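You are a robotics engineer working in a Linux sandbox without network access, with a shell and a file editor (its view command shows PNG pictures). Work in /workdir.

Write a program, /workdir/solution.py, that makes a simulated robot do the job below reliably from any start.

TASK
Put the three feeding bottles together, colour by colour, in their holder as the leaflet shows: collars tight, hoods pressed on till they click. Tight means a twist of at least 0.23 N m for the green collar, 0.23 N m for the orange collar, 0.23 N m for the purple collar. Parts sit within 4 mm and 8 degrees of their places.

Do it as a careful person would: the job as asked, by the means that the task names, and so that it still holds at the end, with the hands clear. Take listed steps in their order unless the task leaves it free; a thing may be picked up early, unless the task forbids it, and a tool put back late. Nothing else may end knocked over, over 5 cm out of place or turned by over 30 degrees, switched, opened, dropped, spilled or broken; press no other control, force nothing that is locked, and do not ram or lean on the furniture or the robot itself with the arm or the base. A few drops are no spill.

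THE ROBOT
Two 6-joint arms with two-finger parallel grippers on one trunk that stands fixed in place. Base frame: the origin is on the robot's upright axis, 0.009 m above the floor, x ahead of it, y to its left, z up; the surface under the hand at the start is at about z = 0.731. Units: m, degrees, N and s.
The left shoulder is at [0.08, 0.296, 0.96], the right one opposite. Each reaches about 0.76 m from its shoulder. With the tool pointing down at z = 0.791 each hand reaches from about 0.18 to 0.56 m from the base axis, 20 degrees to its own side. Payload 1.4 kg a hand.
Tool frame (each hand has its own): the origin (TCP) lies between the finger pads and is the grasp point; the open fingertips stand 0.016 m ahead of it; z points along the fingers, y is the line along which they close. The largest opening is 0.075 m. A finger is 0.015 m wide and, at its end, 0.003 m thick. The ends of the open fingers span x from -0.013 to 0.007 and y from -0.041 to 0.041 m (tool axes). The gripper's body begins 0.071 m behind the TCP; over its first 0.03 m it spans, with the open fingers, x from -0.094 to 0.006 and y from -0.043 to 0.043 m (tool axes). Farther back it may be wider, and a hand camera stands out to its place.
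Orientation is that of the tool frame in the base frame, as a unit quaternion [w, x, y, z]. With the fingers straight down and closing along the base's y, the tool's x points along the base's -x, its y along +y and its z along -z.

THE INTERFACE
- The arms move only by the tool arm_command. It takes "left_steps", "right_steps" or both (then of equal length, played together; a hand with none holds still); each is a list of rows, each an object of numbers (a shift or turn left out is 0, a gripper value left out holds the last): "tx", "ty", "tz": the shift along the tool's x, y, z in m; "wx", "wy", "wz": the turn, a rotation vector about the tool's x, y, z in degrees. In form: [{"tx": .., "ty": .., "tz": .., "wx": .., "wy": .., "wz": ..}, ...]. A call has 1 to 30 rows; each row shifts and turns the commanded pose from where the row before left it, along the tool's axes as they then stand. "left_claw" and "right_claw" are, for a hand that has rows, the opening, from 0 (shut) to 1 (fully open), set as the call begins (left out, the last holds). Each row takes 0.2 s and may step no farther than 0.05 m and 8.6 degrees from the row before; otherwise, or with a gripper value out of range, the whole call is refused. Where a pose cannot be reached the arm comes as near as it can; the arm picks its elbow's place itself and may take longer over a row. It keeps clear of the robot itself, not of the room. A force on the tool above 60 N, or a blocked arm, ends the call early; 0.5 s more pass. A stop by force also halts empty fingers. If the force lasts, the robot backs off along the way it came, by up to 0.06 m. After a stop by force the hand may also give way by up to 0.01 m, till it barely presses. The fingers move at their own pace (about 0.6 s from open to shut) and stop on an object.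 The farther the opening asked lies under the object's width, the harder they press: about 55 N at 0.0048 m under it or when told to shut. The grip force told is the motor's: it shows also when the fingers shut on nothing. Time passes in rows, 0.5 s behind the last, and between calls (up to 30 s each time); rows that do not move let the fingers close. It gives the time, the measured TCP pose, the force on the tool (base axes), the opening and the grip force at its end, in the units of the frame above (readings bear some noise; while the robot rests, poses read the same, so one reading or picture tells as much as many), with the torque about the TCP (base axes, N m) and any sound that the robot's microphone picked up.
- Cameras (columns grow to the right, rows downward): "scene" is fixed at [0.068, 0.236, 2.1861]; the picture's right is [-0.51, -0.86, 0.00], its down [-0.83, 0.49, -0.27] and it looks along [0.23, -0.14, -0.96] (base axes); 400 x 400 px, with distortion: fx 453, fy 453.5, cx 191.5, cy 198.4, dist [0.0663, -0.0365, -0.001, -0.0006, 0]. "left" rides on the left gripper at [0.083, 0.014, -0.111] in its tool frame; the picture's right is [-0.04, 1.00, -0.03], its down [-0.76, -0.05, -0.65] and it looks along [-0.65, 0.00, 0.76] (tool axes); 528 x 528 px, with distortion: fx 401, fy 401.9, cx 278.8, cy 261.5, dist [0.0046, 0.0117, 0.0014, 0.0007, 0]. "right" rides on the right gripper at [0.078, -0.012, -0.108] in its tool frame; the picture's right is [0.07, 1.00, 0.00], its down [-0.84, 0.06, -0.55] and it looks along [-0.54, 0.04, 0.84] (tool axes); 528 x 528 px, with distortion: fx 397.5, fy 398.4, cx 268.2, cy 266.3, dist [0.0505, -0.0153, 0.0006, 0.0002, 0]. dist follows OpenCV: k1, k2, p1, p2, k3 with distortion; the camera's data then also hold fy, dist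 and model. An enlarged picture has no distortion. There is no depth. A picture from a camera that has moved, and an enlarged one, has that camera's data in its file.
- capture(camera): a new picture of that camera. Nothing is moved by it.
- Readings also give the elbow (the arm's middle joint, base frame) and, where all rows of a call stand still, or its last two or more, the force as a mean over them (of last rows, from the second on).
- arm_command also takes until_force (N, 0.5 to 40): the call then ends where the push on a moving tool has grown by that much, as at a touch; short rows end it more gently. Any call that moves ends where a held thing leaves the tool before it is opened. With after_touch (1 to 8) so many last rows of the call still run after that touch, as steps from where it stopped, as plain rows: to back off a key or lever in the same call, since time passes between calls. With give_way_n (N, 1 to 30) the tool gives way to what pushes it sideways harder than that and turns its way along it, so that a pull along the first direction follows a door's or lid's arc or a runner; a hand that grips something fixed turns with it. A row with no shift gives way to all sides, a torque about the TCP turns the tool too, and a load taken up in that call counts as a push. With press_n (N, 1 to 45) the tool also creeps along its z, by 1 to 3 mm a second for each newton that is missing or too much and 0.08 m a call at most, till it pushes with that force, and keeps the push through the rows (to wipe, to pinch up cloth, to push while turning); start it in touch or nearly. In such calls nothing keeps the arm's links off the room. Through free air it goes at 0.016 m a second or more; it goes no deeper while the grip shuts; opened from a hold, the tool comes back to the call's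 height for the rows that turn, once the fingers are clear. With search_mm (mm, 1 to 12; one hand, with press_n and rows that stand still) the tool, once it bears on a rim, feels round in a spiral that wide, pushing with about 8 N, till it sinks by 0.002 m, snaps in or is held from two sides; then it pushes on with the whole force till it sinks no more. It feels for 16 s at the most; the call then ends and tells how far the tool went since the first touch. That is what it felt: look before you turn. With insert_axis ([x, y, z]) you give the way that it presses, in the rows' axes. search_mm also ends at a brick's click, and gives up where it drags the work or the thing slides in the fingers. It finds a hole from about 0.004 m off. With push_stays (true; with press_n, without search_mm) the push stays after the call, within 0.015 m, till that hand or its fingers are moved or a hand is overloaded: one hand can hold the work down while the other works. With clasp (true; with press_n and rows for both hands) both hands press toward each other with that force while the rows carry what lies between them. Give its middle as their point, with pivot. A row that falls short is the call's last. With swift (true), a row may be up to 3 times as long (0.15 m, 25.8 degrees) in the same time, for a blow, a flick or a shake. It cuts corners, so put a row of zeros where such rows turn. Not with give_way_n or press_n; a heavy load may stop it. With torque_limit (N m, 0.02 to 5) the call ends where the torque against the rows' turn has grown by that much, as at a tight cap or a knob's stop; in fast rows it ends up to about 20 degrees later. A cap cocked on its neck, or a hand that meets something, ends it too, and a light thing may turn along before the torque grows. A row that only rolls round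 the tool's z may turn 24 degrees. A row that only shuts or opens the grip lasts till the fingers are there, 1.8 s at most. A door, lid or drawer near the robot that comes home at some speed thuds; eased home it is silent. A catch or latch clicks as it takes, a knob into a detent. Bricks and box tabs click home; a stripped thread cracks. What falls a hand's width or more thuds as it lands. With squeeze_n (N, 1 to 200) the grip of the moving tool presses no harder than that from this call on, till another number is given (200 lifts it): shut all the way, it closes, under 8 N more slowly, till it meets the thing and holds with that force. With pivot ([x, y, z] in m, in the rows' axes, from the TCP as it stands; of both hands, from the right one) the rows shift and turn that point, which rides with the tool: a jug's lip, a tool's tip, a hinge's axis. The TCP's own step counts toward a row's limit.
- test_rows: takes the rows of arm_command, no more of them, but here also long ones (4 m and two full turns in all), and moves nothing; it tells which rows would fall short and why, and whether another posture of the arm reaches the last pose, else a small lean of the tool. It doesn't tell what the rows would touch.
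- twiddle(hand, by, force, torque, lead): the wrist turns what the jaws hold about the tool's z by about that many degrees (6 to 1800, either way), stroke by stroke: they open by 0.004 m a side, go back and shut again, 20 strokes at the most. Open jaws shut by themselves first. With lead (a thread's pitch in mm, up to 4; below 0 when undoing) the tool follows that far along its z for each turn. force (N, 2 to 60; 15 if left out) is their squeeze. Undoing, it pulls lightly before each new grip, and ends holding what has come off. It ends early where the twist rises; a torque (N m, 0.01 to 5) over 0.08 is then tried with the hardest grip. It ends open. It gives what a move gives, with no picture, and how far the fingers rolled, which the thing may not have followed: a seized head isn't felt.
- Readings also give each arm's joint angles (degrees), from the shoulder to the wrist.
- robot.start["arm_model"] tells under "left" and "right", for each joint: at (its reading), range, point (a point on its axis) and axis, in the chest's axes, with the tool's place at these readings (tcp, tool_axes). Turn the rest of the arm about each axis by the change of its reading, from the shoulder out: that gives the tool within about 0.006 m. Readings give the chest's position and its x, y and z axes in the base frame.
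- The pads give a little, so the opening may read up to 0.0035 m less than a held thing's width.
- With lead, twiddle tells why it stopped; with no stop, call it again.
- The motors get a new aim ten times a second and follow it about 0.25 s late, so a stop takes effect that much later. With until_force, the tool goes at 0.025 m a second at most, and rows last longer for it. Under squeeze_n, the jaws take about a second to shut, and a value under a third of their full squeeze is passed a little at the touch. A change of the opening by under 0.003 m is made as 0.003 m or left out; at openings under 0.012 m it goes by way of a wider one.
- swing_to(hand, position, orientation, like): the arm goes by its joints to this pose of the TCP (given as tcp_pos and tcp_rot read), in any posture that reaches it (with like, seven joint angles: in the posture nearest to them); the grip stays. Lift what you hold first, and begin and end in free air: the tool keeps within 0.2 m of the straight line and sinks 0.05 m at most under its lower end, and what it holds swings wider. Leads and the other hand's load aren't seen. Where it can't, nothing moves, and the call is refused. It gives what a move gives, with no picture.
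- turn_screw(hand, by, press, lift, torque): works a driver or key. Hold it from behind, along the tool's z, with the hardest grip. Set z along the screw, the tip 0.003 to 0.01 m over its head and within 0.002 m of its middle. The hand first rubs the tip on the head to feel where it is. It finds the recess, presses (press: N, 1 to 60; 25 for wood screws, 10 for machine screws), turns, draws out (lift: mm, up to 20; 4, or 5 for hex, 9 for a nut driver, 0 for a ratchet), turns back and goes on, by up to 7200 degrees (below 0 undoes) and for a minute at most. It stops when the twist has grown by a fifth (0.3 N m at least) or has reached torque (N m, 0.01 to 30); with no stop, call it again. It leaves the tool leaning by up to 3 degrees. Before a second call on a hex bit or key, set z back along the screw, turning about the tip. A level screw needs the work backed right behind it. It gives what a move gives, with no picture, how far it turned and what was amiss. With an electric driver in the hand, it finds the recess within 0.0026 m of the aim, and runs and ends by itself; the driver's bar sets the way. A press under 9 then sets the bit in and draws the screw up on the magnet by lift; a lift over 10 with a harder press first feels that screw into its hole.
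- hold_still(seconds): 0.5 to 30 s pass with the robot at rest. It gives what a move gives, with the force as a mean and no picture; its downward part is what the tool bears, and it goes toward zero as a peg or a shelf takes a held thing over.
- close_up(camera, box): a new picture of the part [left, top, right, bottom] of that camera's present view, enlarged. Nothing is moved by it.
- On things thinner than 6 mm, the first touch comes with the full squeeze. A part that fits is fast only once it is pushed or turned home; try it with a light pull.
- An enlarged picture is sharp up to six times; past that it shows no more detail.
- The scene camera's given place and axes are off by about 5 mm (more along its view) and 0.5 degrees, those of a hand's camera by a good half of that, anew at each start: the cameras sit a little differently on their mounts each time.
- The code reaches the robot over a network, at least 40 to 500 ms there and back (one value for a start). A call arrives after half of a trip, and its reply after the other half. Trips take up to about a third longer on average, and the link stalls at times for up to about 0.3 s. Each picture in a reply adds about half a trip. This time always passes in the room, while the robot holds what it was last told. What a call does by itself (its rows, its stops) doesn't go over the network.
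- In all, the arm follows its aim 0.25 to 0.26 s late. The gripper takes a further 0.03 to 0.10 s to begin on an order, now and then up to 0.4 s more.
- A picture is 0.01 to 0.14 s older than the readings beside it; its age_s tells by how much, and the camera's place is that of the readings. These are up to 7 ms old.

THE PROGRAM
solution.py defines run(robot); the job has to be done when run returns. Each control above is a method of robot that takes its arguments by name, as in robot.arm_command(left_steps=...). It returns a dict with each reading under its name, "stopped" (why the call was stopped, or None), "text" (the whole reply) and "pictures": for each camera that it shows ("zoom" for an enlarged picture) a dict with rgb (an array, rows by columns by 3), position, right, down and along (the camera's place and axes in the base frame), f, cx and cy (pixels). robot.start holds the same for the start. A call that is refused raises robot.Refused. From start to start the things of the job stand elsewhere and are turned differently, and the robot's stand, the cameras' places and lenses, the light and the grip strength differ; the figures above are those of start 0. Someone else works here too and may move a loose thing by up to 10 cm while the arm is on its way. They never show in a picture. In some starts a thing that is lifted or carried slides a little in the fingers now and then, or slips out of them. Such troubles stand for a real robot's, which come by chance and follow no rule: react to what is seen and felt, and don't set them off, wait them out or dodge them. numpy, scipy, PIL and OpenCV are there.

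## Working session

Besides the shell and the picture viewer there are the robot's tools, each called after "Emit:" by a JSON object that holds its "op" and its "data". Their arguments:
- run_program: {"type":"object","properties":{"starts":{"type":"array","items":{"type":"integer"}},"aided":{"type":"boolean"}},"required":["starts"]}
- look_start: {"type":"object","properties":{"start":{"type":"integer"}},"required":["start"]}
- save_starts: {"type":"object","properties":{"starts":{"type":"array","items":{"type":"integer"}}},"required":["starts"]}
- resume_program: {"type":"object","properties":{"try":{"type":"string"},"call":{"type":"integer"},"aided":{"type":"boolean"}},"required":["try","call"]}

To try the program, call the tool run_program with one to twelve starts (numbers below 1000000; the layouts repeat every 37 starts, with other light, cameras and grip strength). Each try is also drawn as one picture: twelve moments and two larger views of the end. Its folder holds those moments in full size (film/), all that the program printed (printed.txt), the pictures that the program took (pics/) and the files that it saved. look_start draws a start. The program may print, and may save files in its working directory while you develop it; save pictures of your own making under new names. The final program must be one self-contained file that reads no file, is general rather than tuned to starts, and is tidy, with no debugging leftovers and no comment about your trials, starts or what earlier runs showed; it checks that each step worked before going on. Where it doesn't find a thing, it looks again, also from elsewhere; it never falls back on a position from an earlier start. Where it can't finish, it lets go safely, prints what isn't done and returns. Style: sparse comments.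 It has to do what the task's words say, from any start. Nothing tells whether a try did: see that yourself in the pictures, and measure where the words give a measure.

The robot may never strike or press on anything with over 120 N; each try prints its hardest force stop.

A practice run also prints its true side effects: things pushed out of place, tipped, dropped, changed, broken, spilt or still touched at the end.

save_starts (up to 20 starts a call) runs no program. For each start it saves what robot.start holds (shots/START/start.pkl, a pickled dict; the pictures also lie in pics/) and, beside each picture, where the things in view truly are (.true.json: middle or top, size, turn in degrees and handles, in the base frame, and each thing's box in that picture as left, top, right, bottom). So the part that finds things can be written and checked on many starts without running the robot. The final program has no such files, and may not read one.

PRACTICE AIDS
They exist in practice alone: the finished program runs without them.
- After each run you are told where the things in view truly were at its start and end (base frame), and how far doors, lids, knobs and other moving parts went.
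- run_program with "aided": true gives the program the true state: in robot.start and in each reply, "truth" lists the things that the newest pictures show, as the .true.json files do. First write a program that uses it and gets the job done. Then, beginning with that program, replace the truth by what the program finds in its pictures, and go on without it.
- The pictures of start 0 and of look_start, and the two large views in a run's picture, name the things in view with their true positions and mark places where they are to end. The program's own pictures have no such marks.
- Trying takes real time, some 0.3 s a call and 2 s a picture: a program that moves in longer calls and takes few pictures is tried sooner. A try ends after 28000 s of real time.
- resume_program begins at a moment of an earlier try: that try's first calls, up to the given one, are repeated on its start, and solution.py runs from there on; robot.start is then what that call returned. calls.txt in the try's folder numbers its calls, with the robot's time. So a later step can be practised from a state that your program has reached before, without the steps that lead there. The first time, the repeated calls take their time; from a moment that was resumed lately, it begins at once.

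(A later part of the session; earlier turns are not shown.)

Emit:
{"op": "run_program", "data": {"starts": [0,19,20,28,18,1], "aided": true}}

```text
start 0: the program ran to its end; ended at 897 s after 426 calls; force stops 0; side effects: none; picture: runs/040_start0/film.png
truly, at the start (base frame, m): bottle holder middle [0.517, 0.093, 0.745], turned -88.0 degrees; green feeding bottle middle [0.55, 0.33, 0.783], turned -170.0 degrees; silicone nipple middle [0.382, 0.472, 0.755], turned 176.0 degrees; orange feeding bottle middle [0.479, 0.389, 0.783], turned -61.0 degrees; silicone nipple middle [0.366, 0.4, 0.755], turned -50.0 degrees; purple feeding bottle middle [0.544, 0.473, 0.783], turned -148.0 degrees; silicone nipple middle [0.366, 0.315, 0.755], turned -128.0 degrees; green collar middle [0.406, -0.123, 0.744], turned -13.0 degrees; green hood middle [0.535, -0.091, 0.757], turned -111.0 degrees; orange collar middle [0.436, -0.244, 0.744], turned 16.0 degrees; orange hood middle [0.536, -0.239, 0.757], turned 161.0 degrees; purple collar middle [0.403, -0.193, 0.744], turned -82.0 degrees; purple hood middle [0.527, -0.162, 0.757], turned -125.0 degrees; bottle tray middle [0.461, 0.395, 0.737], turned -85.0 degrees; collar tray middle [0.476, -0.187, 0.737], turned -88.0 degrees
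truly, at the end (base frame, m): bottle holder middle [0.514, 0.087, 0.745], turned -87.0 degrees; green feeding bottle middle [0.511, 0.162, 0.787], turned 169.0 degrees; silicone nipple middle [0.518, 0.011, 0.851], turned 115.0 degrees; orange feeding bottle middle [0.643, 0.174, 0.755], turned 28.0 degrees; silicone nipple middle [0.672, 0.112, 0.754], turned 118.0 degrees; purple feeding bottle middle [0.518, 0.012, 0.787], turned 159.0 degrees; silicone nipple middle [0.511, 0.162, 0.851], turned -149.0 degrees; green collar middle [0.511, 0.162, 0.838], turned 32.0 degrees; green hood middle [0.536, -0.091, 0.757], turned -111.0 degrees; orange collar middle [0.665, 0.128, 0.755], turned -154.0 degrees; orange hood middle [0.536, -0.239, 0.757], turned 161.0 degrees; purple collar middle [0.403, -0.193, 0.744], turned -82.0 degrees; purple hood middle [0.527, -0.162, 0.757], turned -125.0 degrees; bottle tray middle [0.461, 0.395, 0.737], turned -85.0 degrees; collar tray middle [0.476, -0.187, 0.737], turned -88.0 degrees
the orange collar doesn't seem to sit right; looking again
the left arm can't get there with the orange bottle; looking again
the left arm can't get there with the orange bottle; looking again
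the left arm can't get there with the orange bottle; looking again
the left arm can't get there with the orange bottle; looking again
the left arm can't get there with the orange bottle; looking again
the left arm can't get there with the orange bottle; looking again
green: not done, its collar isn't screwed down
orange: not done, its bottle isn't in the holder
purple: not done, its collar isn't on

start 19: the program ran to its end; ended at 2954 s after 1170 calls; force stops 0; side effects: none; picture: runs/040_start19/film.png
truly, at the start (base frame, m): bottle holder middle [0.594, -0.107, 0.746], turned -93.0 degrees; green feeding bottle middle [0.687, 0.084, 0.788], turned -99.0 degrees; silicone nipple middle [0.515, 0.295, 0.757], turned 101.0 degrees; orange feeding bottle middle [0.686, 0.235, 0.788], turned -4.0 degrees; silicone nipple middle [0.5, 0.209, 0.757], turned -18.0 degrees; purple feeding bottle middle [0.594, 0.172, 0.788], turned 142.0 degrees; silicone nipple middle [0.478, 0.112, 0.757], turned -18.0 degrees; green collar middle [0.402, -0.35, 0.745], turned -29.0 degrees; green hood middle [0.532, -0.39, 0.759], turned 109.0 degrees; orange collar middle [0.423, -0.42, 0.745], turned -137.0 degrees; orange hood middle [0.562, -0.323, 0.759], turned -32.0 degrees; purple collar middle [0.442, -0.483, 0.745], turned 90.0 degrees; purple hood middle [0.556, -0.48, 0.759], turned -179.0 degrees; collar tray middle [0.496, -0.407, 0.737], turned -83.0 degrees
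truly, at the end (base frame, m): bottle holder middle [0.588, -0.111, 0.746], turned -90.0 degrees; green feeding bottle middle [0.588, -0.027, 0.792], turned 178.0 degrees; orange feeding bottle middle [0.588, -0.111, 0.792], turned -156.0 degrees; purple feeding bottle middle [0.588, -0.194, 0.792], turned 30.0 degrees; silicone nipple middle [0.588, -0.193, 0.864], turned -115.0 degrees; green hood middle [0.588, -0.027, 0.872], turned 149.0 degrees; orange hood middle [0.588, -0.111, 0.872], turned -9.0 degrees; purple collar middle [0.588, -0.194, 0.844], turned -117.0 degrees; purple hood middle [0.588, -0.194, 0.872], turned -140.0 degrees; collar tray middle [0.496, -0.407, 0.737], turned -83.0 degrees
the purple bottle wasn't gripped right; looking again
the nipple doesn't seem to sit right; looking again
green: done
orange: done
purple: done

start 20: the program ran to its end; ended at 2077 s after 846 calls; force stops 0; side effects: none; picture: runs/040_start20/film.png
truly, at the start (base frame, m): bottle holder middle [0.525, 0.218, 0.751], turned -74.0 degrees; green feeding bottle middle [0.498, 0.6, 0.789], turned 129.0 degrees; silicone nipple middle [0.32, 0.571, 0.76], turned -2.0 degrees; orange feeding bottle middle [0.511, 0.45, 0.789], turned 165.0 degrees; silicone nipple middle [0.316, 0.473, 0.76], turned -170.0 degrees; purple feeding bottle middle [0.422, 0.53, 0.789], turned -130.0 degrees; silicone nipple middle [0.336, 0.425, 0.76], turned 41.0 degrees; green collar middle [0.47, -0.098, 0.749], turned 3.0 degrees; green hood middle [0.644, -0.114, 0.762], turned -175.0 degrees; orange collar middle [0.46, -0.006, 0.749], turned 9.0 degrees; orange hood middle [0.587, -0.058, 0.762], turned 100.0 degrees; purple collar middle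 [0.511, -0.156, 0.749], turned -166.0 degrees; purple hood middle [0.579, 0.022, 0.762], turned -15.0 degrees; bottle tray middle [0.397, 0.513, 0.742], turned -76.0 degrees; collar tray middle [0.55, -0.067, 0.742], turned -77.0 degrees
truly, at the end (base frame, m): bottle holder middle [0.526, 0.218, 0.751], turned -74.0 degrees; green feeding bottle middle [0.505, 0.292, 0.793], turned 105.0 degrees; orange feeding bottle middle [0.525, 0.218, 0.793], turned 123.0 degrees; purple feeding bottle middle [0.546, 0.143, 0.793], turned -162.0 degrees; green hood middle [0.505, 0.292, 0.867], turned -131.0 degrees; orange collar middle [0.525, 0.218, 0.841], turned 51.0 degrees; orange hood middle [0.525, 0.218, 0.867], turned 94.0 degrees; purple collar middle [0.546, 0.143, 0.841], turned -92.0 degrees; purple hood middle [0.546, 0.143, 0.867], turned -15.0 degrees; bottle tray middle [0.397, 0.513, 0.742], turned -76.0 degrees
green: done
orange: done
purple: done

start 28: the program ran to its end; ended at 595 s after 321 calls; force stops 0; side effects: none; picture: runs/040_start28/film.png
truly, at the start (base frame, m): bottle holder middle [0.392, 0.164, 0.753], turned -71.0 degrees; green feeding bottle middle [0.37, 0.541, 0.792], turned -10.0 degrees; silicone nipple middle [0.195, 0.498, 0.763], turned 53.0 degrees; orange feeding bottle middle [0.393, 0.392, 0.792], turned 24.0 degrees; silicone nipple middle [0.211, 0.413, 0.763], turned -65.0 degrees; purple feeding bottle middle [0.334, 0.437, 0.792], turned 25.0 degrees; green collar middle [0.375, -0.145, 0.752], turned 160.0 degrees; green hood middle [0.464, -0.119, 0.765], turned 166.0 degrees; orange collar middle [0.351, -0.06, 0.752], turned 49.0 degrees; orange hood middle [0.433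, -0.036, 0.765], turned -170.0 degrees; purple collar middle [0.392, -0.245, 0.752], turned 57.0 degrees; purple hood middle [0.513, -0.208, 0.765], turned -89.0 degrees; collar tray middle [0.427, -0.146, 0.744], turned -73.0 degrees; bottle tray middle [0.299, 0.457, 0.744], turned -76.0 degrees; bottle set leaflet middle [0.674, 0.246, 0.871], turned -78.0 degrees
truly, at the end (base frame, m): bottle holder middle [0.392, 0.164, 0.753], turned -71.0 degrees; green feeding bottle middle [0.367, 0.238, 0.796], turned -57.0 degrees; orange feeding bottle middle [0.391, 0.164, 0.796], turned -11.0 degrees; silicone nipple middle [0.366, 0.237, 0.862], turned -116.0 degrees; purple feeding bottle middle [0.417, 0.091, 0.796], turned -33.0 degrees; silicone nipple middle [0.391, 0.164, 0.862], turned -17.0 degrees; green collar middle [0.375, -0.145, 0.752], turned 160.0 degrees; green hood middle [0.464, -0.119, 0.765], turned 166.0 degrees; orange collar middle [0.351, -0.06, 0.752], turned 49.0 degrees; orange hood middle [0.433, -0.036, 0.765], turned -170.0 degrees; purple collar middle [0.392, -0.245, 0.752], turned 57.0 degrees; purple hood middle [0.513, -0.208, 0.765], turned -89.0 degrees; bottle tray middle [0.299, 0.457, 0.744], turned -76.0 degrees; collar tray middle [0.427, -0.146, 0.744], turned -73.0 degrees
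the left arm can't get there with the nipple; looking again
the left arm can't get there with the nipple; looking again
the left arm can't get there with the nipple; looking again
the left arm can't get there with the nipple; looking again
the left arm can't get there with the nipple; looking again
the left arm can't get there with the nipple; looking again
the left arm can't get there with the nipple; looking again
green: not done, its collar isn't on
orange: not done, its collar isn't on
purple: not done, its nipple isn't on

start 18: the program ran to its end; ended at 2150 s after 831 calls; force stops 0; side effects: none; picture: runs/040_start18/film.png
truly, at the start (base frame, m): bottle holder middle [0.572, -0.184, 0.753], turned -111.0 degrees; green feeding bottle middle [0.662, 0.181, 0.794], turned 124.0 degrees; silicone nipple middle [0.526, 0.241, 0.763], turned 161.0 degrees; orange feeding bottle middle [0.595, 0.159, 0.794], turned -139.0 degrees; silicone nipple middle [0.514, 0.152, 0.763], turned 19.0 degrees; purple feeding bottle middle [0.635, 0.056, 0.794], turned -174.0 degrees; silicone nipple middle [0.5, 0.049, 0.763], turned 79.0 degrees; green collar middle [0.446, -0.395, 0.752], turned 31.0 degrees; green hood middle [0.528, -0.565, 0.765], turned -58.0 degrees; orange collar middle [0.407, -0.511, 0.752], turned -41.0 degrees; orange hood middle [0.548, -0.504, 0.765], turned 154.0 degrees; purple collar middle [0.442, -0.459, 0.752], turned -22.0 degrees; purple hood middle [0.581, -0.438, 0.765], turned -148.0 degrees; collar tray middle [0.484, -0.481, 0.744], turned -115.0 degrees; bottle tray middle [0.579, 0.139, 0.744], turned -100.0 degrees
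truly, at the end (base frame, m): bottle holder middle [0.574, -0.181, 0.753], turned -112.0 degrees; green feeding bottle middle [0.603, -0.105, 0.798], turned -53.0 degrees; orange feeding bottle middle [0.574, -0.181, 0.798], turned -13.0 degrees; purple feeding bottle middle [0.543, -0.258, 0.798], turned 38.0 degrees; silicone nipple middle [0.543, -0.258, 0.868], turned -80.0 degrees; green collar middle [0.603, -0.105, 0.848], turned -158.0 degrees; green hood middle [0.603, -0.105, 0.876], turned 54.0 degrees; orange collar middle [0.574, -0.181, 0.848], turned 101.0 degrees; orange hood middle [0.574, -0.181, 0.876], turned 149.0 degrees; purple collar middle [0.543, -0.258, 0.848], turned 85.0 degrees; purple hood middle [0.543, -0.258, 0.876], turned -130.0 degrees; collar tray middle [0.484, -0.481, 0.744], turned -115.0 degrees
green: done
orange: done
purple: done

start 1: the program ran to its end; ended at 78 s after 53 calls; force stops 0; side effects: none; picture: runs/040_start1/film.png
truly, at the start (base frame, m): bottle holder middle [0.496, -0.2, 0.751], turned -110.0 degrees; green feeding bottle middle [0.664, 0.116, 0.792], turned -25.0 degrees; silicone nipple middle [0.482, 0.204, 0.761], turned 160.0 degrees; orange feeding bottle middle [0.554, 0.096, 0.792], turned 177.0 degrees; silicone nipple middle [0.477, 0.123, 0.761], turned -1.0 degrees; purple feeding bottle middle [0.623, 0.001, 0.792], turned 152.0 degrees; silicone nipple middle [0.428, 0.043, 0.761], turned -41.0 degrees; green collar middle [0.392, -0.362, 0.749], turned 75.0 degrees; green hood middle [0.44, -0.519, 0.763], turned 115.0 degrees; orange collar middle [0.291, -0.479, 0.749], turned 178.0 degrees; orange hood middle [0.4, -0.575, 0.763], turned -7.0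 degrees; purple collar middle [0.335, -0.426, 0.749], turned 124.0 degrees; purple hood middle [0.48, -0.447, 0.763], turned -175.0 degrees; collar tray middle [0.391, -0.479, 0.741], turned -124.0 degrees; bottle tray middle [0.547, 0.098, 0.741], turned -105.0 degrees
truly, at the end (base frame, m): bottle holder middle [0.496, -0.2, 0.751], turned -110.0 degrees; green feeding bottle middle [0.664, 0.116, 0.792], turned -25.0 degrees; silicone nipple middle [0.482, 0.204, 0.761], turned 160.0 degrees; orange feeding bottle middle [0.554, 0.096, 0.792], turned 177.0 degrees; silicone nipple middle [0.477, 0.123, 0.761], turned -1.0 degrees; purple feeding bottle middle [0.623, 0.001, 0.792], turned 152.0 degrees; silicone nipple middle [0.428, 0.043, 0.761], turned -41.0 degrees; green collar middle [0.392, -0.362, 0.749], turned 75.0 degrees; green hood middle [0.44, -0.519, 0.763], turned 115.0 degrees; orange collar middle [0.291, -0.479, 0.749], turned 178.0 degrees; orange hood middle [0.4, -0.575, 0.763], turned -7.0 degrees; purple collar middle [0.335, -0.426, 0.749], turned 124.0 degrees; purple hood middle [0.48, -0.447, 0.763], turned -175.0 degrees; collar tray middle [0.391, -0.479, 0.741], turned -124.0 degrees
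the purple ring can't be found
green: not done, its bottle isn't in the holder
orange: not done, its bottle isn't in the holder
purple: not done, its bottle isn't in the holder
```

```bash
cd /workdir; ./L 040_start0 | grep -n TROUBLE | head -2; n=$(./L 040_start0 | grep TROUBLE | head -1 | sed 's/^\[\([0-9]*\).*/\1/'); W=220 ./T 040_start0 $((n-28)) $((n+1))
```

```text
216:[252 577.7] TROUBLE the orange collar doesnt seem to sit right
354:[367 826.7] TROUBLE the left arm cant get there with the orange bottle
[226 510.3] view gr:0.00!0.0 gb:0.74/0.4 cn:0.94/0.5 gc:0.89/0.3 or:0.94!0.2 ob:0.87/0.4 cn:0.99/0.6 pr:0.42!0.1 [-0.06 -0. -0.01 -0.03 0.1 -0.02]
[226 510.3] misfit green collar 0.9032 0.7391 [-0.009 -0.145 -0.564] [0.007 0.401 -0.]
[226 510.3] T holder [0.514, 0.087] z0.731 yaw-87.0 tilt0 bottle [0.511, 0.162] z0.738 yaw169.0 tilt0 collar [0.511, 0.162] z0.828 yaw32.0 tilt0 
[226 510.3] plan orange collar 5.4811
[226 510.3] hover right orange collar [0.436 -0.239 0.737] 0.9987 [17.8 30.9 131.5 -12.1 -29. -40.3]
[232 522.6] view oh:0.80/0.3 ph:0.77/0.7 oc:0.95/0.2 pc:0.83/0.2 [0.14 0.01 -0. -0.02 0.08 -0.]
[234 526.9] view oh:0.80/0.8 ph:0.83/0.4 oc:0.85/0.2 pc:0.89/0.2 [0.05 0.01 0.01 -0.01 0.03 -0.04]
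[234 526.9] take [-0.003 0.017 0.025] [0. -1.2 8.9]
[236 532.0] shut 0.0465 gap 0.001 F [0.4 -0.5 -0.7] M [0.01 -0.04 0.04] open 44.9 54.7
[237 532.0] T collar [0.437, -0.244] z0.735 yaw16.0 tilt0 
[238 535.8] hover right orange collar [0.514 0.092 0.831] 0.4589 [36.5 55.7 58.2 29.7 21.7 28.]
[242 545.8] view gr:0.80!0.2 gb:0.86/0.3 cn:0.00!0.0 gc:0.89/0.3 or:0.00!0.0 ob:0.89/0.4 cn:0.88/0.5 cn:1.00/0.3 [0.01 0.03 -0. -0.06 -0.09 0.06]
[242 545.8] T collar [0.513, 0.086] z0.88 yaw117.0 tilt1 
[242 545.8] held orange collar 0.9254 [-0.36 0.016 0.354] [0.109 -0.148 -0.092]
[248 568.3] push 0 err [-0.22 -1.07 -2.52] [-0.2 0.2 -0.1] gap 0.025 F [-0.8 -0.4 1.7] M [0.09 -0.01 0.07] open 44.9 55.0
[252 577.7] recapture orange collar 0.1766 [-13.6 2.5 0.]
[252 577.7] view gr:0.83!0.3 gb:0.83/0.2 cn:0.78/0.4 gc:0.97/0.2 or:0.00!0.0 ob:0.21!0.4 cn:0.04!0.4 oc:0.05!0.6 cn:1.00/0.4 [-0.01 -0.01 -0. 0.01 -0.02 0.]
[252 577.7] misfit orange collar 0.0552 0.8054 [0.64 3.04 -1.49] [0.351 -0.166 0.]
[252 577.7] TROUBLE the orange collar doesnt seem to sit right
[252 577.7] CHECKPOINT trouble
```

```bash
cd /workdir; W=200 ./T 040_start1 0 60; echo; n=$(./L 040_start28 | grep TROUBLE | head -1 | sed 's/^\[\([0-9]*\).*/\1/'); W=220 ./T 040_start28 $((n-3)) $((n)); ./L 040_start28 | grep -E "adopt nipple|doubt|\] nipple"
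```

```text
[7 5.4] view [0. 0. 0. 0. 0. 0.]
[7 5.4] adopt nipple [0.423 0.015 0.745] 0.9974 1.0374
[7 5.4] adopt nipple [0.479 0.094 0.745] 0.985 1.025
[10 10.6] view cn:0.98/0.2 cn:0.98/0.2 [-0.02 0. 0.01 0.01 0.01 -0.01]
[10 10.6] adopt nipple [0.465 0.194 0.742] 0.9702 1.0102
[10 10.6] adopt purple bottle [0.598 -0.009 0.742] 0.8763 0.9163
[10 10.6] adopt orange bottle [0.533 0.087 0.742] 0.8529 0.8929
[10 10.6] adopt green ring [0.5 -0.13 0.747] 0.8254 0.8654
[13 16.2] view cn:0.99/0.2 cn:0.98/0.3 cn:0.99/0.3 pb:0.86/0.3 ob:0.89/0.2 [-0.09 0. 0. -0.01 0. -0.02]
[16 20.0] view cn:0.99/0.3 cn:0.98/0.3 [0.13 0.01 0.01 0.01 0.06 0.03]
[19 24.7] view cn:0.96/0.2 pb:0.89/0.2 ob:0.91/0.2 gr:0.89/0.2 [0.08 -0.01 0. 0.02 0.07 -0.01]
[19 24.7] adopt orange ring [0.485 -0.195 0.749] 0.9484 0.9884
[22 31.4] view cn:1.00/0.1 [-0.02 -0. -0. -0. -0.03 0.]
[25 36.1] view cn:0.98/0.3 cn:0.94/0.3 gr:0.94/0.2 [0.05 -0.02 -0.01 -0.01 -0.06 0.02]
[28 41.0] view cn:0.97/0.2 [-0.21 -0. 0. 0.02 -0.12 -0.01]
[31 44.3] view cn:0.99/0.2 [0.15 0.01 0.01 0.01 0.09 0.03]
[34 49.8] view pb:0.85/0.3 ob:0.87/0.2 gr:0.91/0.1 [0.15 0.01 0.02 0.04 0.03 0.01]
[34 49.8] adopt green bottle [0.651 0.119 0.741] 0.8141 0.8541
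[37 55.2] view cn:0.97/0.3 cn:0.97/0.3 ob:0.86/0.2 gb:0.82/0.2 [-0.3 0.04 0.01 -0.01 -0.08 -0.05]
[40 60.5] view cn:0.93/0.3 cn:0.96/0.2 cn:0.96/0.2 pb:0.88/0.3 ob:0.85/0.2 gr:0.85/0.2 or:0.78/0.2 gb:0.75/0.2 [0.12 0.02 0.01 0.02 0.02 0.06]
[43 65.8] view [0. 0. 0. 0. 0. 0.]
[46 69.5] view cn:0.96/0.3 cn:0.96/0.3 cn:0.91/0.3 ob:0.88/0.3 gr:0.93/0.1 gb:0.80/0.2 [-0.04 0.01 0.02 0.03 -0.02 -0.]
[49 73.6] view [0. 0. 0. 0. 0. 0.]
[53 78.4] cpu 21.7614

[251 502.6] view oh:0.83/0.3 gh:0.89/0.3 oc:0.90/0.2 cn:0.87/1.1 ph:0.87/0.4 gr:0.94!0.1 gb:0.34!0.3 cn:0.91/0.3 or:0.88!0.6 ob:0.73/0.3 cn:0.54/0.4 pr:0.73!0.5 pb:0.76/0.4 [0. 0.03 -0.01 -0.07 -0.01 -0.01]
[251 502.6] misfit nipple 0.6202 1.0 [-0.125 0.153 -0.028] [-0.132 -0.496 0.]
[251 502.6] T holder [0.392, 0.164] z0.738 yaw-71.0 tilt0 nipple [0.195, 0.498] z0.742 yaw53.0 tilt0 bottle [0.391, 0.164] z0.746 yaw-11.0 tilt0 nipple [0.366, 0.237] z0.841 yaw-116.0 tilt0 nipple [0.391, 0.164] z0.841 y
[251 502.6] stand up nipple [0.603 -0.212 -0.769] left -45 -8 inf
[251 502.6] hover left nipple [0.633 0.112 0.79] inf [-20.4 92. 13.1 118.2 4.8 -2.5]
[251 502.6] TROUBLE the left arm cant get there with the nipple
[251 502.6] CHECKPOINT trouble
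[7 6.7] adopt nipple [0.253 0.365 0.745] 0.8867 0.9267
[31 45.8] adopt nipple [0.2 0.415 0.743] 0.9179 0.9579
[34 52.6] adopt nipple [0.856 0.174 0.743] 0.7079 0.7479
[55 92.8] doubt nipple
[88 146.0] nipple [0.243 0.362 0.764] 6 0.8984 0.2797
[88 146.0] nipple [0.203 0.415 0.764] 4 0.9395 0.2572
```

```bash
cd /workdir; python3 - <<'EOF'
import pickle,numpy as np
st,n0,calls=pickle.load(open('runs/040_start0/calls.pkl','rb'))
for i in list(range(220,226))+list(range(245,253)):
    n,k,r=calls[i-1]
    print(i,n,{a:(len(b) if isinstance(b,list) else b) for a,b in k.items()},r['clock'],r['right_tcp_pos'],r['right_force'],r['right_gripper_width'],r['right_finger_force'],[l for l in r['text'].split('\n') if not l.startswith(('left_','right_','chest','clock'))])
EOF
ls runs/040_start0/film runs/040_start0/pics | head -30; cat dev/pm.py
```

```text
220 arm_command {'left_steps': 18, 'swift': True} 493.0 [0.2684, -0.4408, 1.0196] [2.0, -0.9, 0.7] 0.0749 0.1 ["left joints allow a turn about the tool's z of: [130.0, -110.0]"]
221 arm_command {'left_steps': 22, 'swift': True} 498.2 [0.2684, -0.4408, 1.0196] [1.3, -1.9, 1.4] 0.0749 0.1 ["left joints allow a turn about the tool's z of: [130.0, -110.0]"]
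222 arm_command {'left_steps': 13, 'swift': True} 501.5 [0.2683, -0.4408, 1.0196] [0.9, -0.4, 1.1] 0.0749 0.0 ["left joints allow a turn about the tool's z of: [130.0, -110.0]"]
223 arm_command {'left_steps': 15, 'swift': True} 505.2 [0.2683, -0.4408, 1.0196] [0.8, -0.6, 0.4] 0.0749 0.1 ["left joints allow a turn about the tool's z of: [130.0, -110.0]"]
224 arm_command {'left_steps': 2, 'squeeze_n': 200, 'left_claw': 0.9129914732580062} 506.6 [0.2683, -0.4408, 1.0196] [1.7, -0.6, 0.6] 0.0749 0.1 ["left joints allow a turn about the tool's z of: [130.0, -110.0]"]
225 arm_command {'left_steps': 15, 'swift': True} 510.3 [0.2683, -0.4408, 1.0196] [1.2, -0.7, 2.4] 0.0749 0.0 ["left joints allow a turn about the tool's z of: [130.0, -110.0]"]
245 arm_command {'right_steps': 11, 'swift': True} 555.5 [0.5126, 0.0846, 0.9019] [0.0, 0.0, -0.4] 0.0449 54.7 ["right joints allow a turn about the tool's z of: [150.0, -90.0]"]
246 arm_command {'right_steps': 18, 'swift': True} 559.8 [0.5109, 0.0864, 0.8764] [-0.5, -1.3, -0.2] 0.0449 55.3 ["right joints allow a turn about the tool's z of: [150.0, -90.0]"]
247 arm_command {'right_steps': 22, 'swift': True} 565.0 [0.5128, 0.0878, 0.8551] [-1.0, -1.3, 0.1] 0.0449 54.9 ["right joints allow a turn about the tool's z of: [150.0, -90.0]"]
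248 arm_command {'right_steps': 13, 'swift': True} 568.3 [0.5122, 0.0855, 0.8491] [-0.8, -0.4, 1.7] 0.0449 55.0 ["right joints allow a turn about the tool's z of: [150.0, -90.0]"]
249 arm_command {'right_steps': 18, 'swift': True} 572.6 [0.5123, 0.0861, 0.8509] [-1.3, -1.3, -0.9] 0.0449 55.2 ["right joints allow a turn about the tool's z of: [150.0, -90.0]"]
250 arm_command {'right_steps': 2, 'squeeze_n': 200, 'right_claw': 0.9128448576565733} 574.0 [0.5123, 0.0861, 0.8509] [-1.2, -0.2, -1.1] 0.0686 0.0 ["right joints allow a turn about the tool's z of: [150.0, -90.0]"]
251 arm_command {'right_steps': 15, 'swift': True} 577.7 [0.5118, 0.0839, 0.9017] [-1.3, -1.1, -0.3] 0.069 0.0 ["right joints allow a turn about the tool's z of: [150.0, -90.0]"]
runs/040_start0/film:
00_0s.png
01_37s.png
02_63s.png
03_105s.png
04_155s.png
05_221s.png
06_277s.png
07_393s.png
08_546s.png
09_712s.png
10_794s.png
11_897s.png

runs/040_start0/pics:
000_left.json
000_left.png
000_right.json
000_right.png
000_scene.json
000_scene.png
005_left.json
005_left.png
009_left.json
009_left.png
013_left.json
013_left.png
016_left.json
016_left.png
020_left.json
# pm.py cols run:call ...
from lib import *
cols=int(sys.argv[1]); tiles=[]; C={}
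for a in sys.argv[2:]:
    d,ns=a.split(':')
    if d not in C: C[d]={c[0]:c for c in captures(d)[1]}
    for n in ns.split(','):
        for k in ([k for k in C[d] if int(n.split('-')[0])<=k<=int(n.split('-')[-1])]):
            im=C[d][k][2]['rgb'].copy(); im=cv2.resize(im,(400,400),interpolation=cv2.INTER_AREA); cv2.putText(im,f'{d} {k}',(4,392),0,.55,(255,255,0),1); tiles.append(im)
tiles+=[tiles[0]*0]*(-len(tiles)%cols)
Image.fromarray(np.vstack([np.hstack(tiles[i:i+cols]) for i in range(0,len(tiles),cols)])).save('/workdir/tmp/a.png')Traceback (most recent call last):
  File "<stdin>", line 5, in <module>
KeyError: 'clock'
```

```bash
cd /workdir/dev; python3 pm.py 3 040_start0:242-256; cd ..; W=260 ./T 040_start0 252 275;  python3 - <<'EOF'
import pickle,numpy as np
st,n0,calls=pickle.load(open('runs/040_start0/calls.pkl','rb'))
for i in list(range(240,258)):
    n,k,r=calls[i-1]
    if r.get('truth'): print(i,n,[(x['name'],x['centre'],x['tilt']) for x in r['truth'] if 'orange' in x['name'] or 'holder' in x['name']])
EOF
```

```text
[252 577.7] recapture orange collar 0.1766 [-13.6 2.5 0.]
[252 577.7] view gr:0.83!0.3 gb:0.83/0.2 cn:0.78/0.4 gc:0.97/0.2 or:0.00!0.0 ob:0.21!0.4 cn:0.04!0.4 oc:0.05!0.6 cn:1.00/0.4 [-0.01 -0.01 -0. 0.01 -0.02 0.]
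[252 577.7] misfit orange collar 0.0552 0.8054 [0.64 3.04 -1.49] [0.351 -0.166 0.]
[252 577.7] TROUBLE the orange collar doesnt seem to sit right
[252 577.7] CHECKPOINT trouble
[259 592.1] view gh:1.00/0.1 gr:0.78!0.6 gb:0.87/0.3 cn:0.82/0.6 gc:0.89/0.4 or:0.95/0.2 ob:0.28!0.5 cn:0.09!0.5 oc:0.30!0.2 pr:0.71!0.5 pb:0.87/0.2 cn:0.92/0.4 [0.01 -0.03 -0. 0.06 -0.02 -0.02]
[259 592.1] misfit green collar 0.92 0.7337 [0.043 -0.238 0.553] [-0.204 0.154 0.]
[262 595.0] view oh:0.94!0.2 ph:0.88/0.2 gh:0.79/0.3 gr:0.64!0.1 gb:0.88/0.3 cn:0.82/0.4 gc:0.89/0.3 or:0.95/0.2 ob:0.16!0.5 cn:0.14!0.5 oc:0.20!0.8 pr:0.78!0.6 pb:0.70/0.6 cn:0.77/0.6 [0.08 -0.02 -0.04 -0.07 -0.08 0.02]
[262 595.0] misfit orange collar 0.2159 0.8291 [-0.7 2.2 -11.7] [-0.017 -0.195 0.]
[265 598.7] view gh:0.90/0.4 gr:0.75!0.6 gb:0.87/0.2 cn:0.86/0.3 gc:0.93/0.3 or:0.93/0.2 ob:0.08!0.5 cn:0.14!0.5 oc:0.17!0.8 pr:0.85!0.6 pb:0.65/0.4 cn:0.91/0.8 [0.1 -0.02 -0.01 -0.02 -0.05 -0.04]
[265 598.7] misfit orange collar 0.1789 0.799 [-0.8 -1.9 -8.8] [-0.445 0.016 0.]
[268 604.2] view oh:0.79/0.2 ph:0.78/0.3 gh:0.76/0.5 gr:0.00!0.0 gb:0.00!0.0 cn:0.92/0.5 gc:0.84/0.4 or:0.99/0.2 ob:0.07!0.5 cn:0.07!0.8 oc:0.08!0.6 pr:0.88!0.3 pb:0.67/0.4 cn:0.84/0.5 [-0.23 0.06 0.03 0.07 -0.02 0.11]
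[268 604.2] misfit orange collar 0.2 0.6667 [0.07 -3.28 -2.62] [1.13 -0.06 0.]
[271 608.7] view ph:0.84/0.3 gr:0.85!0.4 gb:0.82/0.3 cn:0.96/0.3 gc:0.87/0.3 or:0.97/0.2 ob:0.08!0.5 cn:0.13!0.4 oc:0.17!0.8 pr:0.78!0.6 pb:0.76/0.4 cn:0.81/0.6 gh:0.93/0.7 [0.07 0.02 0.03 0.09 -0.07 -0.06]
[271 608.7] misfit orange collar 0.1685 0.7854 [-0.82 2.94 -2.08] [-0.687 0.236 0.]
[274 611.7] view oh:0.82/0.3 ph:0.91/0.5 or:0.93/0.2 pr:0.76!0.6 pb:0.76/0.5 cn:0.93/0.7 gh:0.78/0.7 [0.12 0.02 0.02 0.01 -0.19 -0.03]
[274 611.7] misfit nipple 0.94 1.0 [-0.43 0.02 2.1] [-0.129 -0.513 0.]
240 arm_command [('bottle holder', [0.514, 0.087, 0.745], 0), ('orange feeding bottle', [0.514, 0.087, 0.787], 0), ('orange collar', [0.518, 0.08, 0.926], 0), ('orange hood', [0.536, -0.239, 0.757], 0)]
241 arm_command [('bottle holder', [0.514, 0.087, 0.745], 0), ('orange feeding bottle', [0.514, 0.087, 0.787], 0), ('orange collar', [0.513, 0.086, 0.89], 1), ('orange hood', [0.536, -0.239, 0.757], 0)]
242 capture [('bottle holder', [0.514, 0.087, 0.745], 0), ('orange feeding bottle', [0.514, 0.087, 0.787], 0), ('orange collar', [0.513, 0.086, 0.89], 1), ('orange hood', [0.536, -0.239, 0.757], 0)]
243 arm_command [('bottle holder', [0.514, 0.087, 0.745], 0), ('orange feeding bottle', [0.514, 0.087, 0.787], 0), ('orange collar', [0.513, 0.086, 0.885], 1), ('orange hood', [0.536, -0.239, 0.757], 0)]
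244 arm_command [('bottle holder', [0.514, 0.087, 0.745], 0), ('orange feeding bottle', [0.514, 0.087, 0.787], 0), ('orange collar', [0.513, 0.085, 0.883], 1), ('orange hood', [0.536, -0.239, 0.757], 0)]
245 arm_command [('bottle holder', [0.514, 0.087, 0.745], 0), ('orange feeding bottle', [0.514, 0.087, 0.787], 0), ('orange collar', [0.514, 0.086, 0.889], 0), ('orange hood', [0.536, -0.239, 0.757], 0)]
246 arm_command [('bottle holder', [0.514, 0.087, 0.745], 0), ('orange feeding bottle', [0.514, 0.087, 0.787], 0), ('orange collar', [0.513, 0.087, 0.864], 0), ('orange hood', [0.536, -0.239, 0.757], 0)]
247 arm_command [('bottle holder', [0.514, 0.087, 0.745], 0), ('orange feeding bottle', [0.515, 0.088, 0.787], 0), ('orange collar', [0.515, 0.088, 0.842], 0), ('orange hood', [0.536, -0.239, 0.757], 0)]
248 arm_command [('bottle holder', [0.514, 0.087, 0.745], 0), ('orange feeding bottle', [0.514, 0.087, 0.787], 0), ('orange collar', [0.514, 0.087, 0.837], 0), ('orange hood', [0.536, -0.239, 0.757], 0)]
249 arm_command [('bottle holder', [0.514, 0.087, 0.745], 0), ('orange feeding bottle', [0.514, 0.087, 0.787], 0), ('orange collar', [0.514, 0.087, 0.838], 0), ('orange hood', [0.536, -0.239, 0.757], 0)]
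250 arm_command [('bottle holder', [0.514, 0.087, 0.745], 0), ('orange feeding bottle', [0.509, 0.089, 0.791], 8), ('orange collar', [0.503, 0.091, 0.841], 8), ('orange hood', [0.536, -0.239, 0.757], 0)]
251 arm_command [('bottle holder', [0.514, 0.087, 0.745], 0), ('orange feeding bottle', [0.643, 0.174, 0.755], 90), ('orange collar', [0.665, 0.128, 0.755], 90), ('orange hood', [0.536, -0.239, 0.757], 0)]
252 capture [('bottle holder', [0.514, 0.087, 0.745], 0), ('orange feeding bottle', [0.643, 0.174, 0.755], 90), ('orange collar', [0.665, 0.128, 0.755], 90), ('orange hood', [0.536, -0.239, 0.757], 0)]
253 arm_command [('bottle holder', [0.514, 0.087, 0.745], 0), ('orange feeding bottle', [0.643, 0.174, 0.755], 90), ('orange collar', [0.665, 0.128, 0.755], 90), ('orange hood', [0.536, -0.239, 0.757], 0)]
254 arm_command [('bottle holder', [0.514, 0.087, 0.745], 0), ('orange feeding bottle', [0.643, 0.174, 0.755], 90), ('orange collar', [0.665, 0.128, 0.755], 90), ('orange hood', [0.536, -0.239, 0.757], 0)]
255 test_rows [('bottle holder', [0.514, 0.087, 0.745], 0), ('orange feeding bottle', [0.643, 0.174, 0.755], 90), ('orange collar', [0.665, 0.128, 0.755], 90), ('orange hood', [0.536, -0.239, 0.757], 0)]
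256 arm_command [('bottle holder', [0.514, 0.087, 0.745], 0), ('orange feeding bottle', [0.643, 0.174, 0.755], 90), ('orange collar', [0.665, 0.128, 0.755], 90), ('orange hood', [0.536, -0.239, 0.757], 0)]
257 test_rows [('bottle holder', [0.514, 0.087, 0.745], 0), ('orange feeding bottle', [0.643, 0.174, 0.755], 90), ('orange collar', [0.665, 0.128, 0.755], 90), ('orange hood', [0.536, -0.239, 0.757], 0)]
```

View /workdir/tmp/a.png

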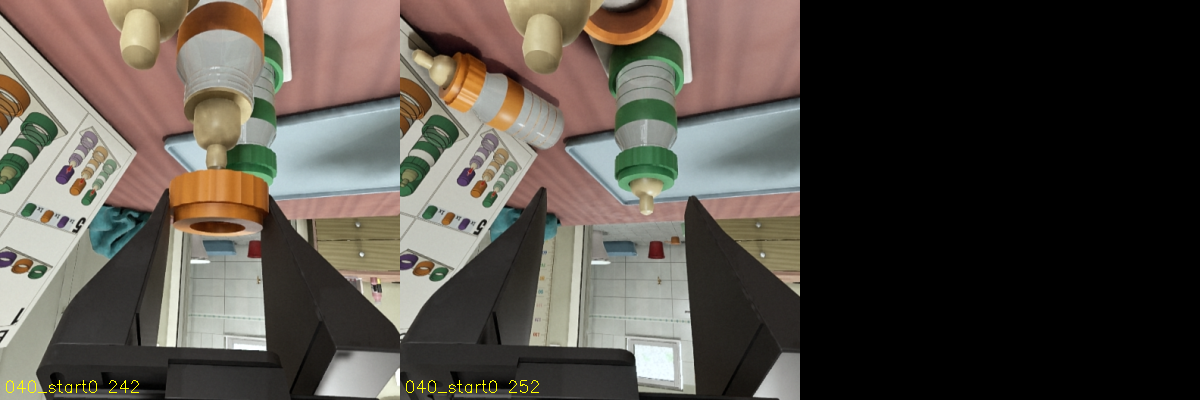

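```bash
cd /workdir; ./L 040_start28 | grep -E "examine|hunt" | cut -c1-200 | head -30; ./L 040_start19 | grep -B12 TROUBLE | grep -v settle | cut -c1-200
```

```text
[106 174.4] hunt nipple 1 cream [(0.52, array([0.676, 0.083, 0.728])), (0.5, array([0.815, 0.158, 0.753])), (0.6, array([0.874, -0.011, 0.736]))]
[109 178.0] examine nipple 0.8408 1.0 [0.66 0.103 0.755] [-0.43 -0.021 0.902]
[112 183.7] examine nipple 0.9111 1.0 [0.618 0.112 0.812] [0.515 -0.005 -0.857]
[112 183.7] examined nipple [0.59 0.109 0.833] [0.851 -0.262 0.455] [np.float64(10.47603802276449), np.float64(12.244200410739568)] 92.9799
[112 183.7] hunt nipple 1 None [(0.54, array([0.878, 0.018, 0.737])), (0.51, array([0.68 , 0.072, 0.729])), (0.5, array([0.773, 0.301, 0.776]))]
[115 190.1] examine nipple 0.8222 1.0 [0.659 0.109 0.764] [-0.459 -0.052 0.887]
[118 195.9] examine nipple 0.9181 1.0 [0.618 0.112 0.813] [0.514 -0.019 -0.858]
[118 195.9] examined nipple [0.602 0.115 0.822] [0.574 -0.76 0.306] [np.float64(11.19176028281395), np.float64(15.132620269261317)] 80.3677
[118 195.9] hunt nipple 13 cream [(0.6, array([0.668, 0.082, 0.75])), (0.59, array([0.659, 0.091, 0.766])), (0.51, array([0.64 , 0.097, 0.783])), (0.53, array([0.79 , 0.159, 0.785])), (0.71, array([0.
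[118 195.9] hunt nipple 13 None [(0.53, array([0.653, 0.088, 0.767])), (0.61, array([0.987, -0.014, 0.76])), (0.6, array([0.668, 0.082, 0.75])), (0.56, array([0.657, 0.092, 0.768])), (0.5, array([0.67
[121 206.9] hunt nipple 1 cream [(0.55, array([0.639, 0.116, 0.781])), (0.6, array([0.791, 0.383, 0.77])), (0.51, array([0.796, 0.223, 0.785]))]
[124 210.3] examine nipple 0.6806 1.0 [0.648 0.16 0.761] [-0.356 -0.23 0.906]
[127 216.9] examine nipple 0.9469 1.0 [0.619 0.109 0.812] [0.452 0.188 -0.872]
[127 216.9] examined nipple [0.646 0.127 0.773] [0.872 -0.381 0.307] [np.float64(25.510791283827185), np.float64(14.275851355644255)] 26.3697
[127 216.9] hunt nipple 1 None [(0.58, array([0.639, 0.105, 0.785]))]
[130 224.0] examine nipple 0.5805 1.0 [0.648 0.109 0.775] [-0.214 0.19 0.958]
[133 229.8] examine nipple 0.8374 1.0 [0.622 0.112 0.804] [-0.478 0.045 0.877]
[133 229.8] examined nipple [0.629 0.111 0.795] [-0.35 0.119 0.929] [np.float64(2.1558935394039156), np.float64(1.9171899108747308)] 51.7362
[133 229.8] hunt nipple 13 cream [(0.68, array([0.64 , 0.114, 0.781])), (0.86, array([0.633, 0.111, 0.795])), (0.61, array([0.671, 0.291, 0.768])), (0.69, array([0.654, 0.285, 0.787])), (0.67, array([
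[136 234.3] examine nipple 0.9281 1.0 [0.62 0.119 0.812] [0.589 -0.355 -0.726]
[139 236.8] examine nipple 0.8971 1.0 [0.616 0.113 0.814] [0.603 -0.064 -0.795]
[139 236.8] examined nipple [0.618 0.115 0.813] [0.603 -0.212 -0.769] [np.float64(0.6041640896536614), np.float64(0.6653417672527887)] 70.3086
[166 372.9] hover left purple bottle [0.598 0.163 0.739] 0.0 [-14.1 53. 62.5 37.4 2.4 1.8]
[172 393.2] view pb:0.89/0.2 [-0.13 0.01 -0.02 -0.06 -0.03 0.01]
[174 397.7] view pb:0.90/0.2 [-0.06 0. 0.01 0. -0.04 0.01]
[174 397.7] take [0.007 0.004 -0.003] [2.3 0.6 17.6]
[181 419.1] shut 0.0412 gap 0.009 F [-1.2 0.4 0.8] M [0.03 -0.07 0.02] open 49.8 31.3
[182 420.3] shut 0.0412 gap 0.009 F [-0.6 0. -0.6] M [-0.01 -0.04 0.] open 49.8 31.7
[182 420.3] TROUBLE the purple bottle wasnt gripped right
--
[328 772.0] stoop [3.1 1.9 15.4] [-0.1 1.15 -0.58 0.48 0.08 -0.07] [-1.9 -0.5 0.1]
[329 774.5] stoop [1.6 1.4 5.6] [-0.15 1.68 -0.38 0.32 0.14 0.06] [-1.4 -0.5 0.9]
[330 776.2] stoop [1.58 1.21 2.04] [-0.11 2.09 -0.7 0.78 0.04 -0.06] [-3.2 -1.7 1.2]
[331 777.6] stoop [1.59 1.4 1.93] [-0.13 2.42 -0.67 0.78 0.06 -0.05] [-2. -1.2 1.1]
[332 779.1] stoop [2.65 2.1 1.89] [-0.17 2.54 -0.34 0.79 0.15 0.07] [-2.5 -1.5 2.3]
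[333 780.5] stoop [4.22 2.83 1.61] [-0.18 2.66 -0.13 1.05 0.21 0.03] [-2.9 -1. 3.3]
[334 782.0] stoop [5.4 3.5 1.4] [-0.15 2.77 0.1 1.19 0.11 0.03] [-2.6 -1.3 3.4]
[335 783.4] stoop [6.8 4.2 1.1] [-0.15 3.01 -0.06 1.8 0.07 0.01] [-1.9 -0.5 3.6]
[339 790.1] recapture nipple 0.1636 [5.3 2.5 0.]
[339 790.1] view gb:0.95!0.1 cn:0.21!1.0 [0. 0. 0. 0. 0. 0.]
[339 790.1] misfit nipple 0.294 0.8636 [-0.08 -3.44 -2.47] [0.772 0.151 -0.]
[339 790.1] TROUBLE the nipple doesnt seem to sit right
```

```bash
cd /workdir; W=220 ./T 040_start19 160 183 xxx; W=220 ./T 040_start19 320 327 xxx; cd dev; python3 pm.py 4 040_start19:172-174,339-352
```

```text
[160 355.9] settle [-0.836 -0.311 -0.867] [0.08 0.26 0.87 -0.25 -0.04 0.09]
[162 363.9] push 0 err [-1.58 -0.38 -1.27] [-0.2 0.2 0.] gap 0.020 F [-0.2 -0.2 3.2] M [-0.07 -0.02 0.] open 40.9 30.3
[166 372.9] view gr:0.86!0.6 gb:0.78/0.2 or:0.86!0.2 ob:0.94/0.2 [0.05 0.09 0.04 0.02 0.05 -0.02]
[166 372.9] misfit orange bottle 0.9495 0.8393 [-0.022 0.017 -0.035] [-0.044 -0.043 0.]
[166 372.9] T holder [0.591, -0.11] z0.73 yaw-92.0 tilt0 bottle [0.591, -0.11] z0.739 yaw-50.0 tilt0 
[166 372.9] plan purple bottle inf
[166 372.9] relay 2.25 1.3888 [0.463 -0.077 0.734]
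[166 372.9] hover left purple bottle [0.598 0.163 0.739] 0.0 [-14.1 53. 62.5 37.4 2.4 1.8]
[172 393.2] view pb:0.89/0.2 [-0.13 0.01 -0.02 -0.06 -0.03 0.01]
[174 397.7] view pb:0.90/0.2 [-0.06 0. 0.01 0. -0.04 0.01]
[174 397.7] take [0.007 0.004 -0.003] [2.3 0.6 17.6]
[175 401.8] settle [2.76 1.97 3.18] [0.29 -0.21 0.77 -0.26 -0.21 -0.14]
[176 405.0] settle [3.7 1.06 3.44] [0.31 0.02 -0.08 0.18 -0.25 -0.14]
[177 408.0] settle [-2.55 -0.13 -2.7] [0.05 -0.06 1.79 -0.87 -0.07 0.01]
[178 411.0] settle [-4.31 -1.03 -3.11] [-0.13 0.13 1.42 -0.31 0.05 0.18]
[179 414.1] settle [2.5 -1.99 2.97] [-0.06 0.09 -0.39 0.19 -0.11 0.2]
[180 417.2] settle [-1.48 -0.02 -3.92] [-0.02 0.65 0.58 -0.43 -0.1 0.11]
[181 419.1] shut 0.0412 gap 0.009 F [-1.2 0.4 0.8] M [0.03 -0.07 0.02] open 49.8 31.3
[182 420.3] shut 0.0412 gap 0.009 F [-0.6 0. -0.6] M [-0.01 -0.04 0.] open 49.8 31.7
[182 420.3] TROUBLE the purple bottle wasnt gripped right
[182 420.3] CHECKPOINT trouble
[321 754.1] T bottle [0.596, -0.025] z0.738 yaw-112.0 tilt3 nipple [0.515, 0.295] z0.734 yaw101.0 tilt0 nipple [0.6, -0.022] z0.845 yaw-53.0 tilt2 nipple [0.478, 0.112] z0.734 yaw-18.0 tilt0 
[324 759.2] view gb:0.80/0.4 [0.14 0.13 -0.02 -0.15 -0. 0.01]
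[324 759.2] T nipple [0.515, 0.295] z0.734 yaw101.0 tilt0 nipple [0.594, -0.025] z0.859 yaw-53.0 tilt0 nipple [0.478, 0.112] z0.734 yaw-18.0 tilt0 
[324 759.2] held nipple 0.5842 [0.088 -0.153 0.123] [-0.196 0.071 0.166]
[324 759.2] held search 0.6441 [0.08 -0.181 0.112] [-0.16 0.039 0.135]
[324 759.2] held soft 0.1355 -0.1404
[326 766.5] settle [-1.51 0.43 -0.12] [0.16 0.51 0.26 0.36 -0.13 -0.13]
[327 769.5] settle [0.61 0.344 0.33] [0.11 0.18 0.58 -0.39 -0.12 0.07]
```

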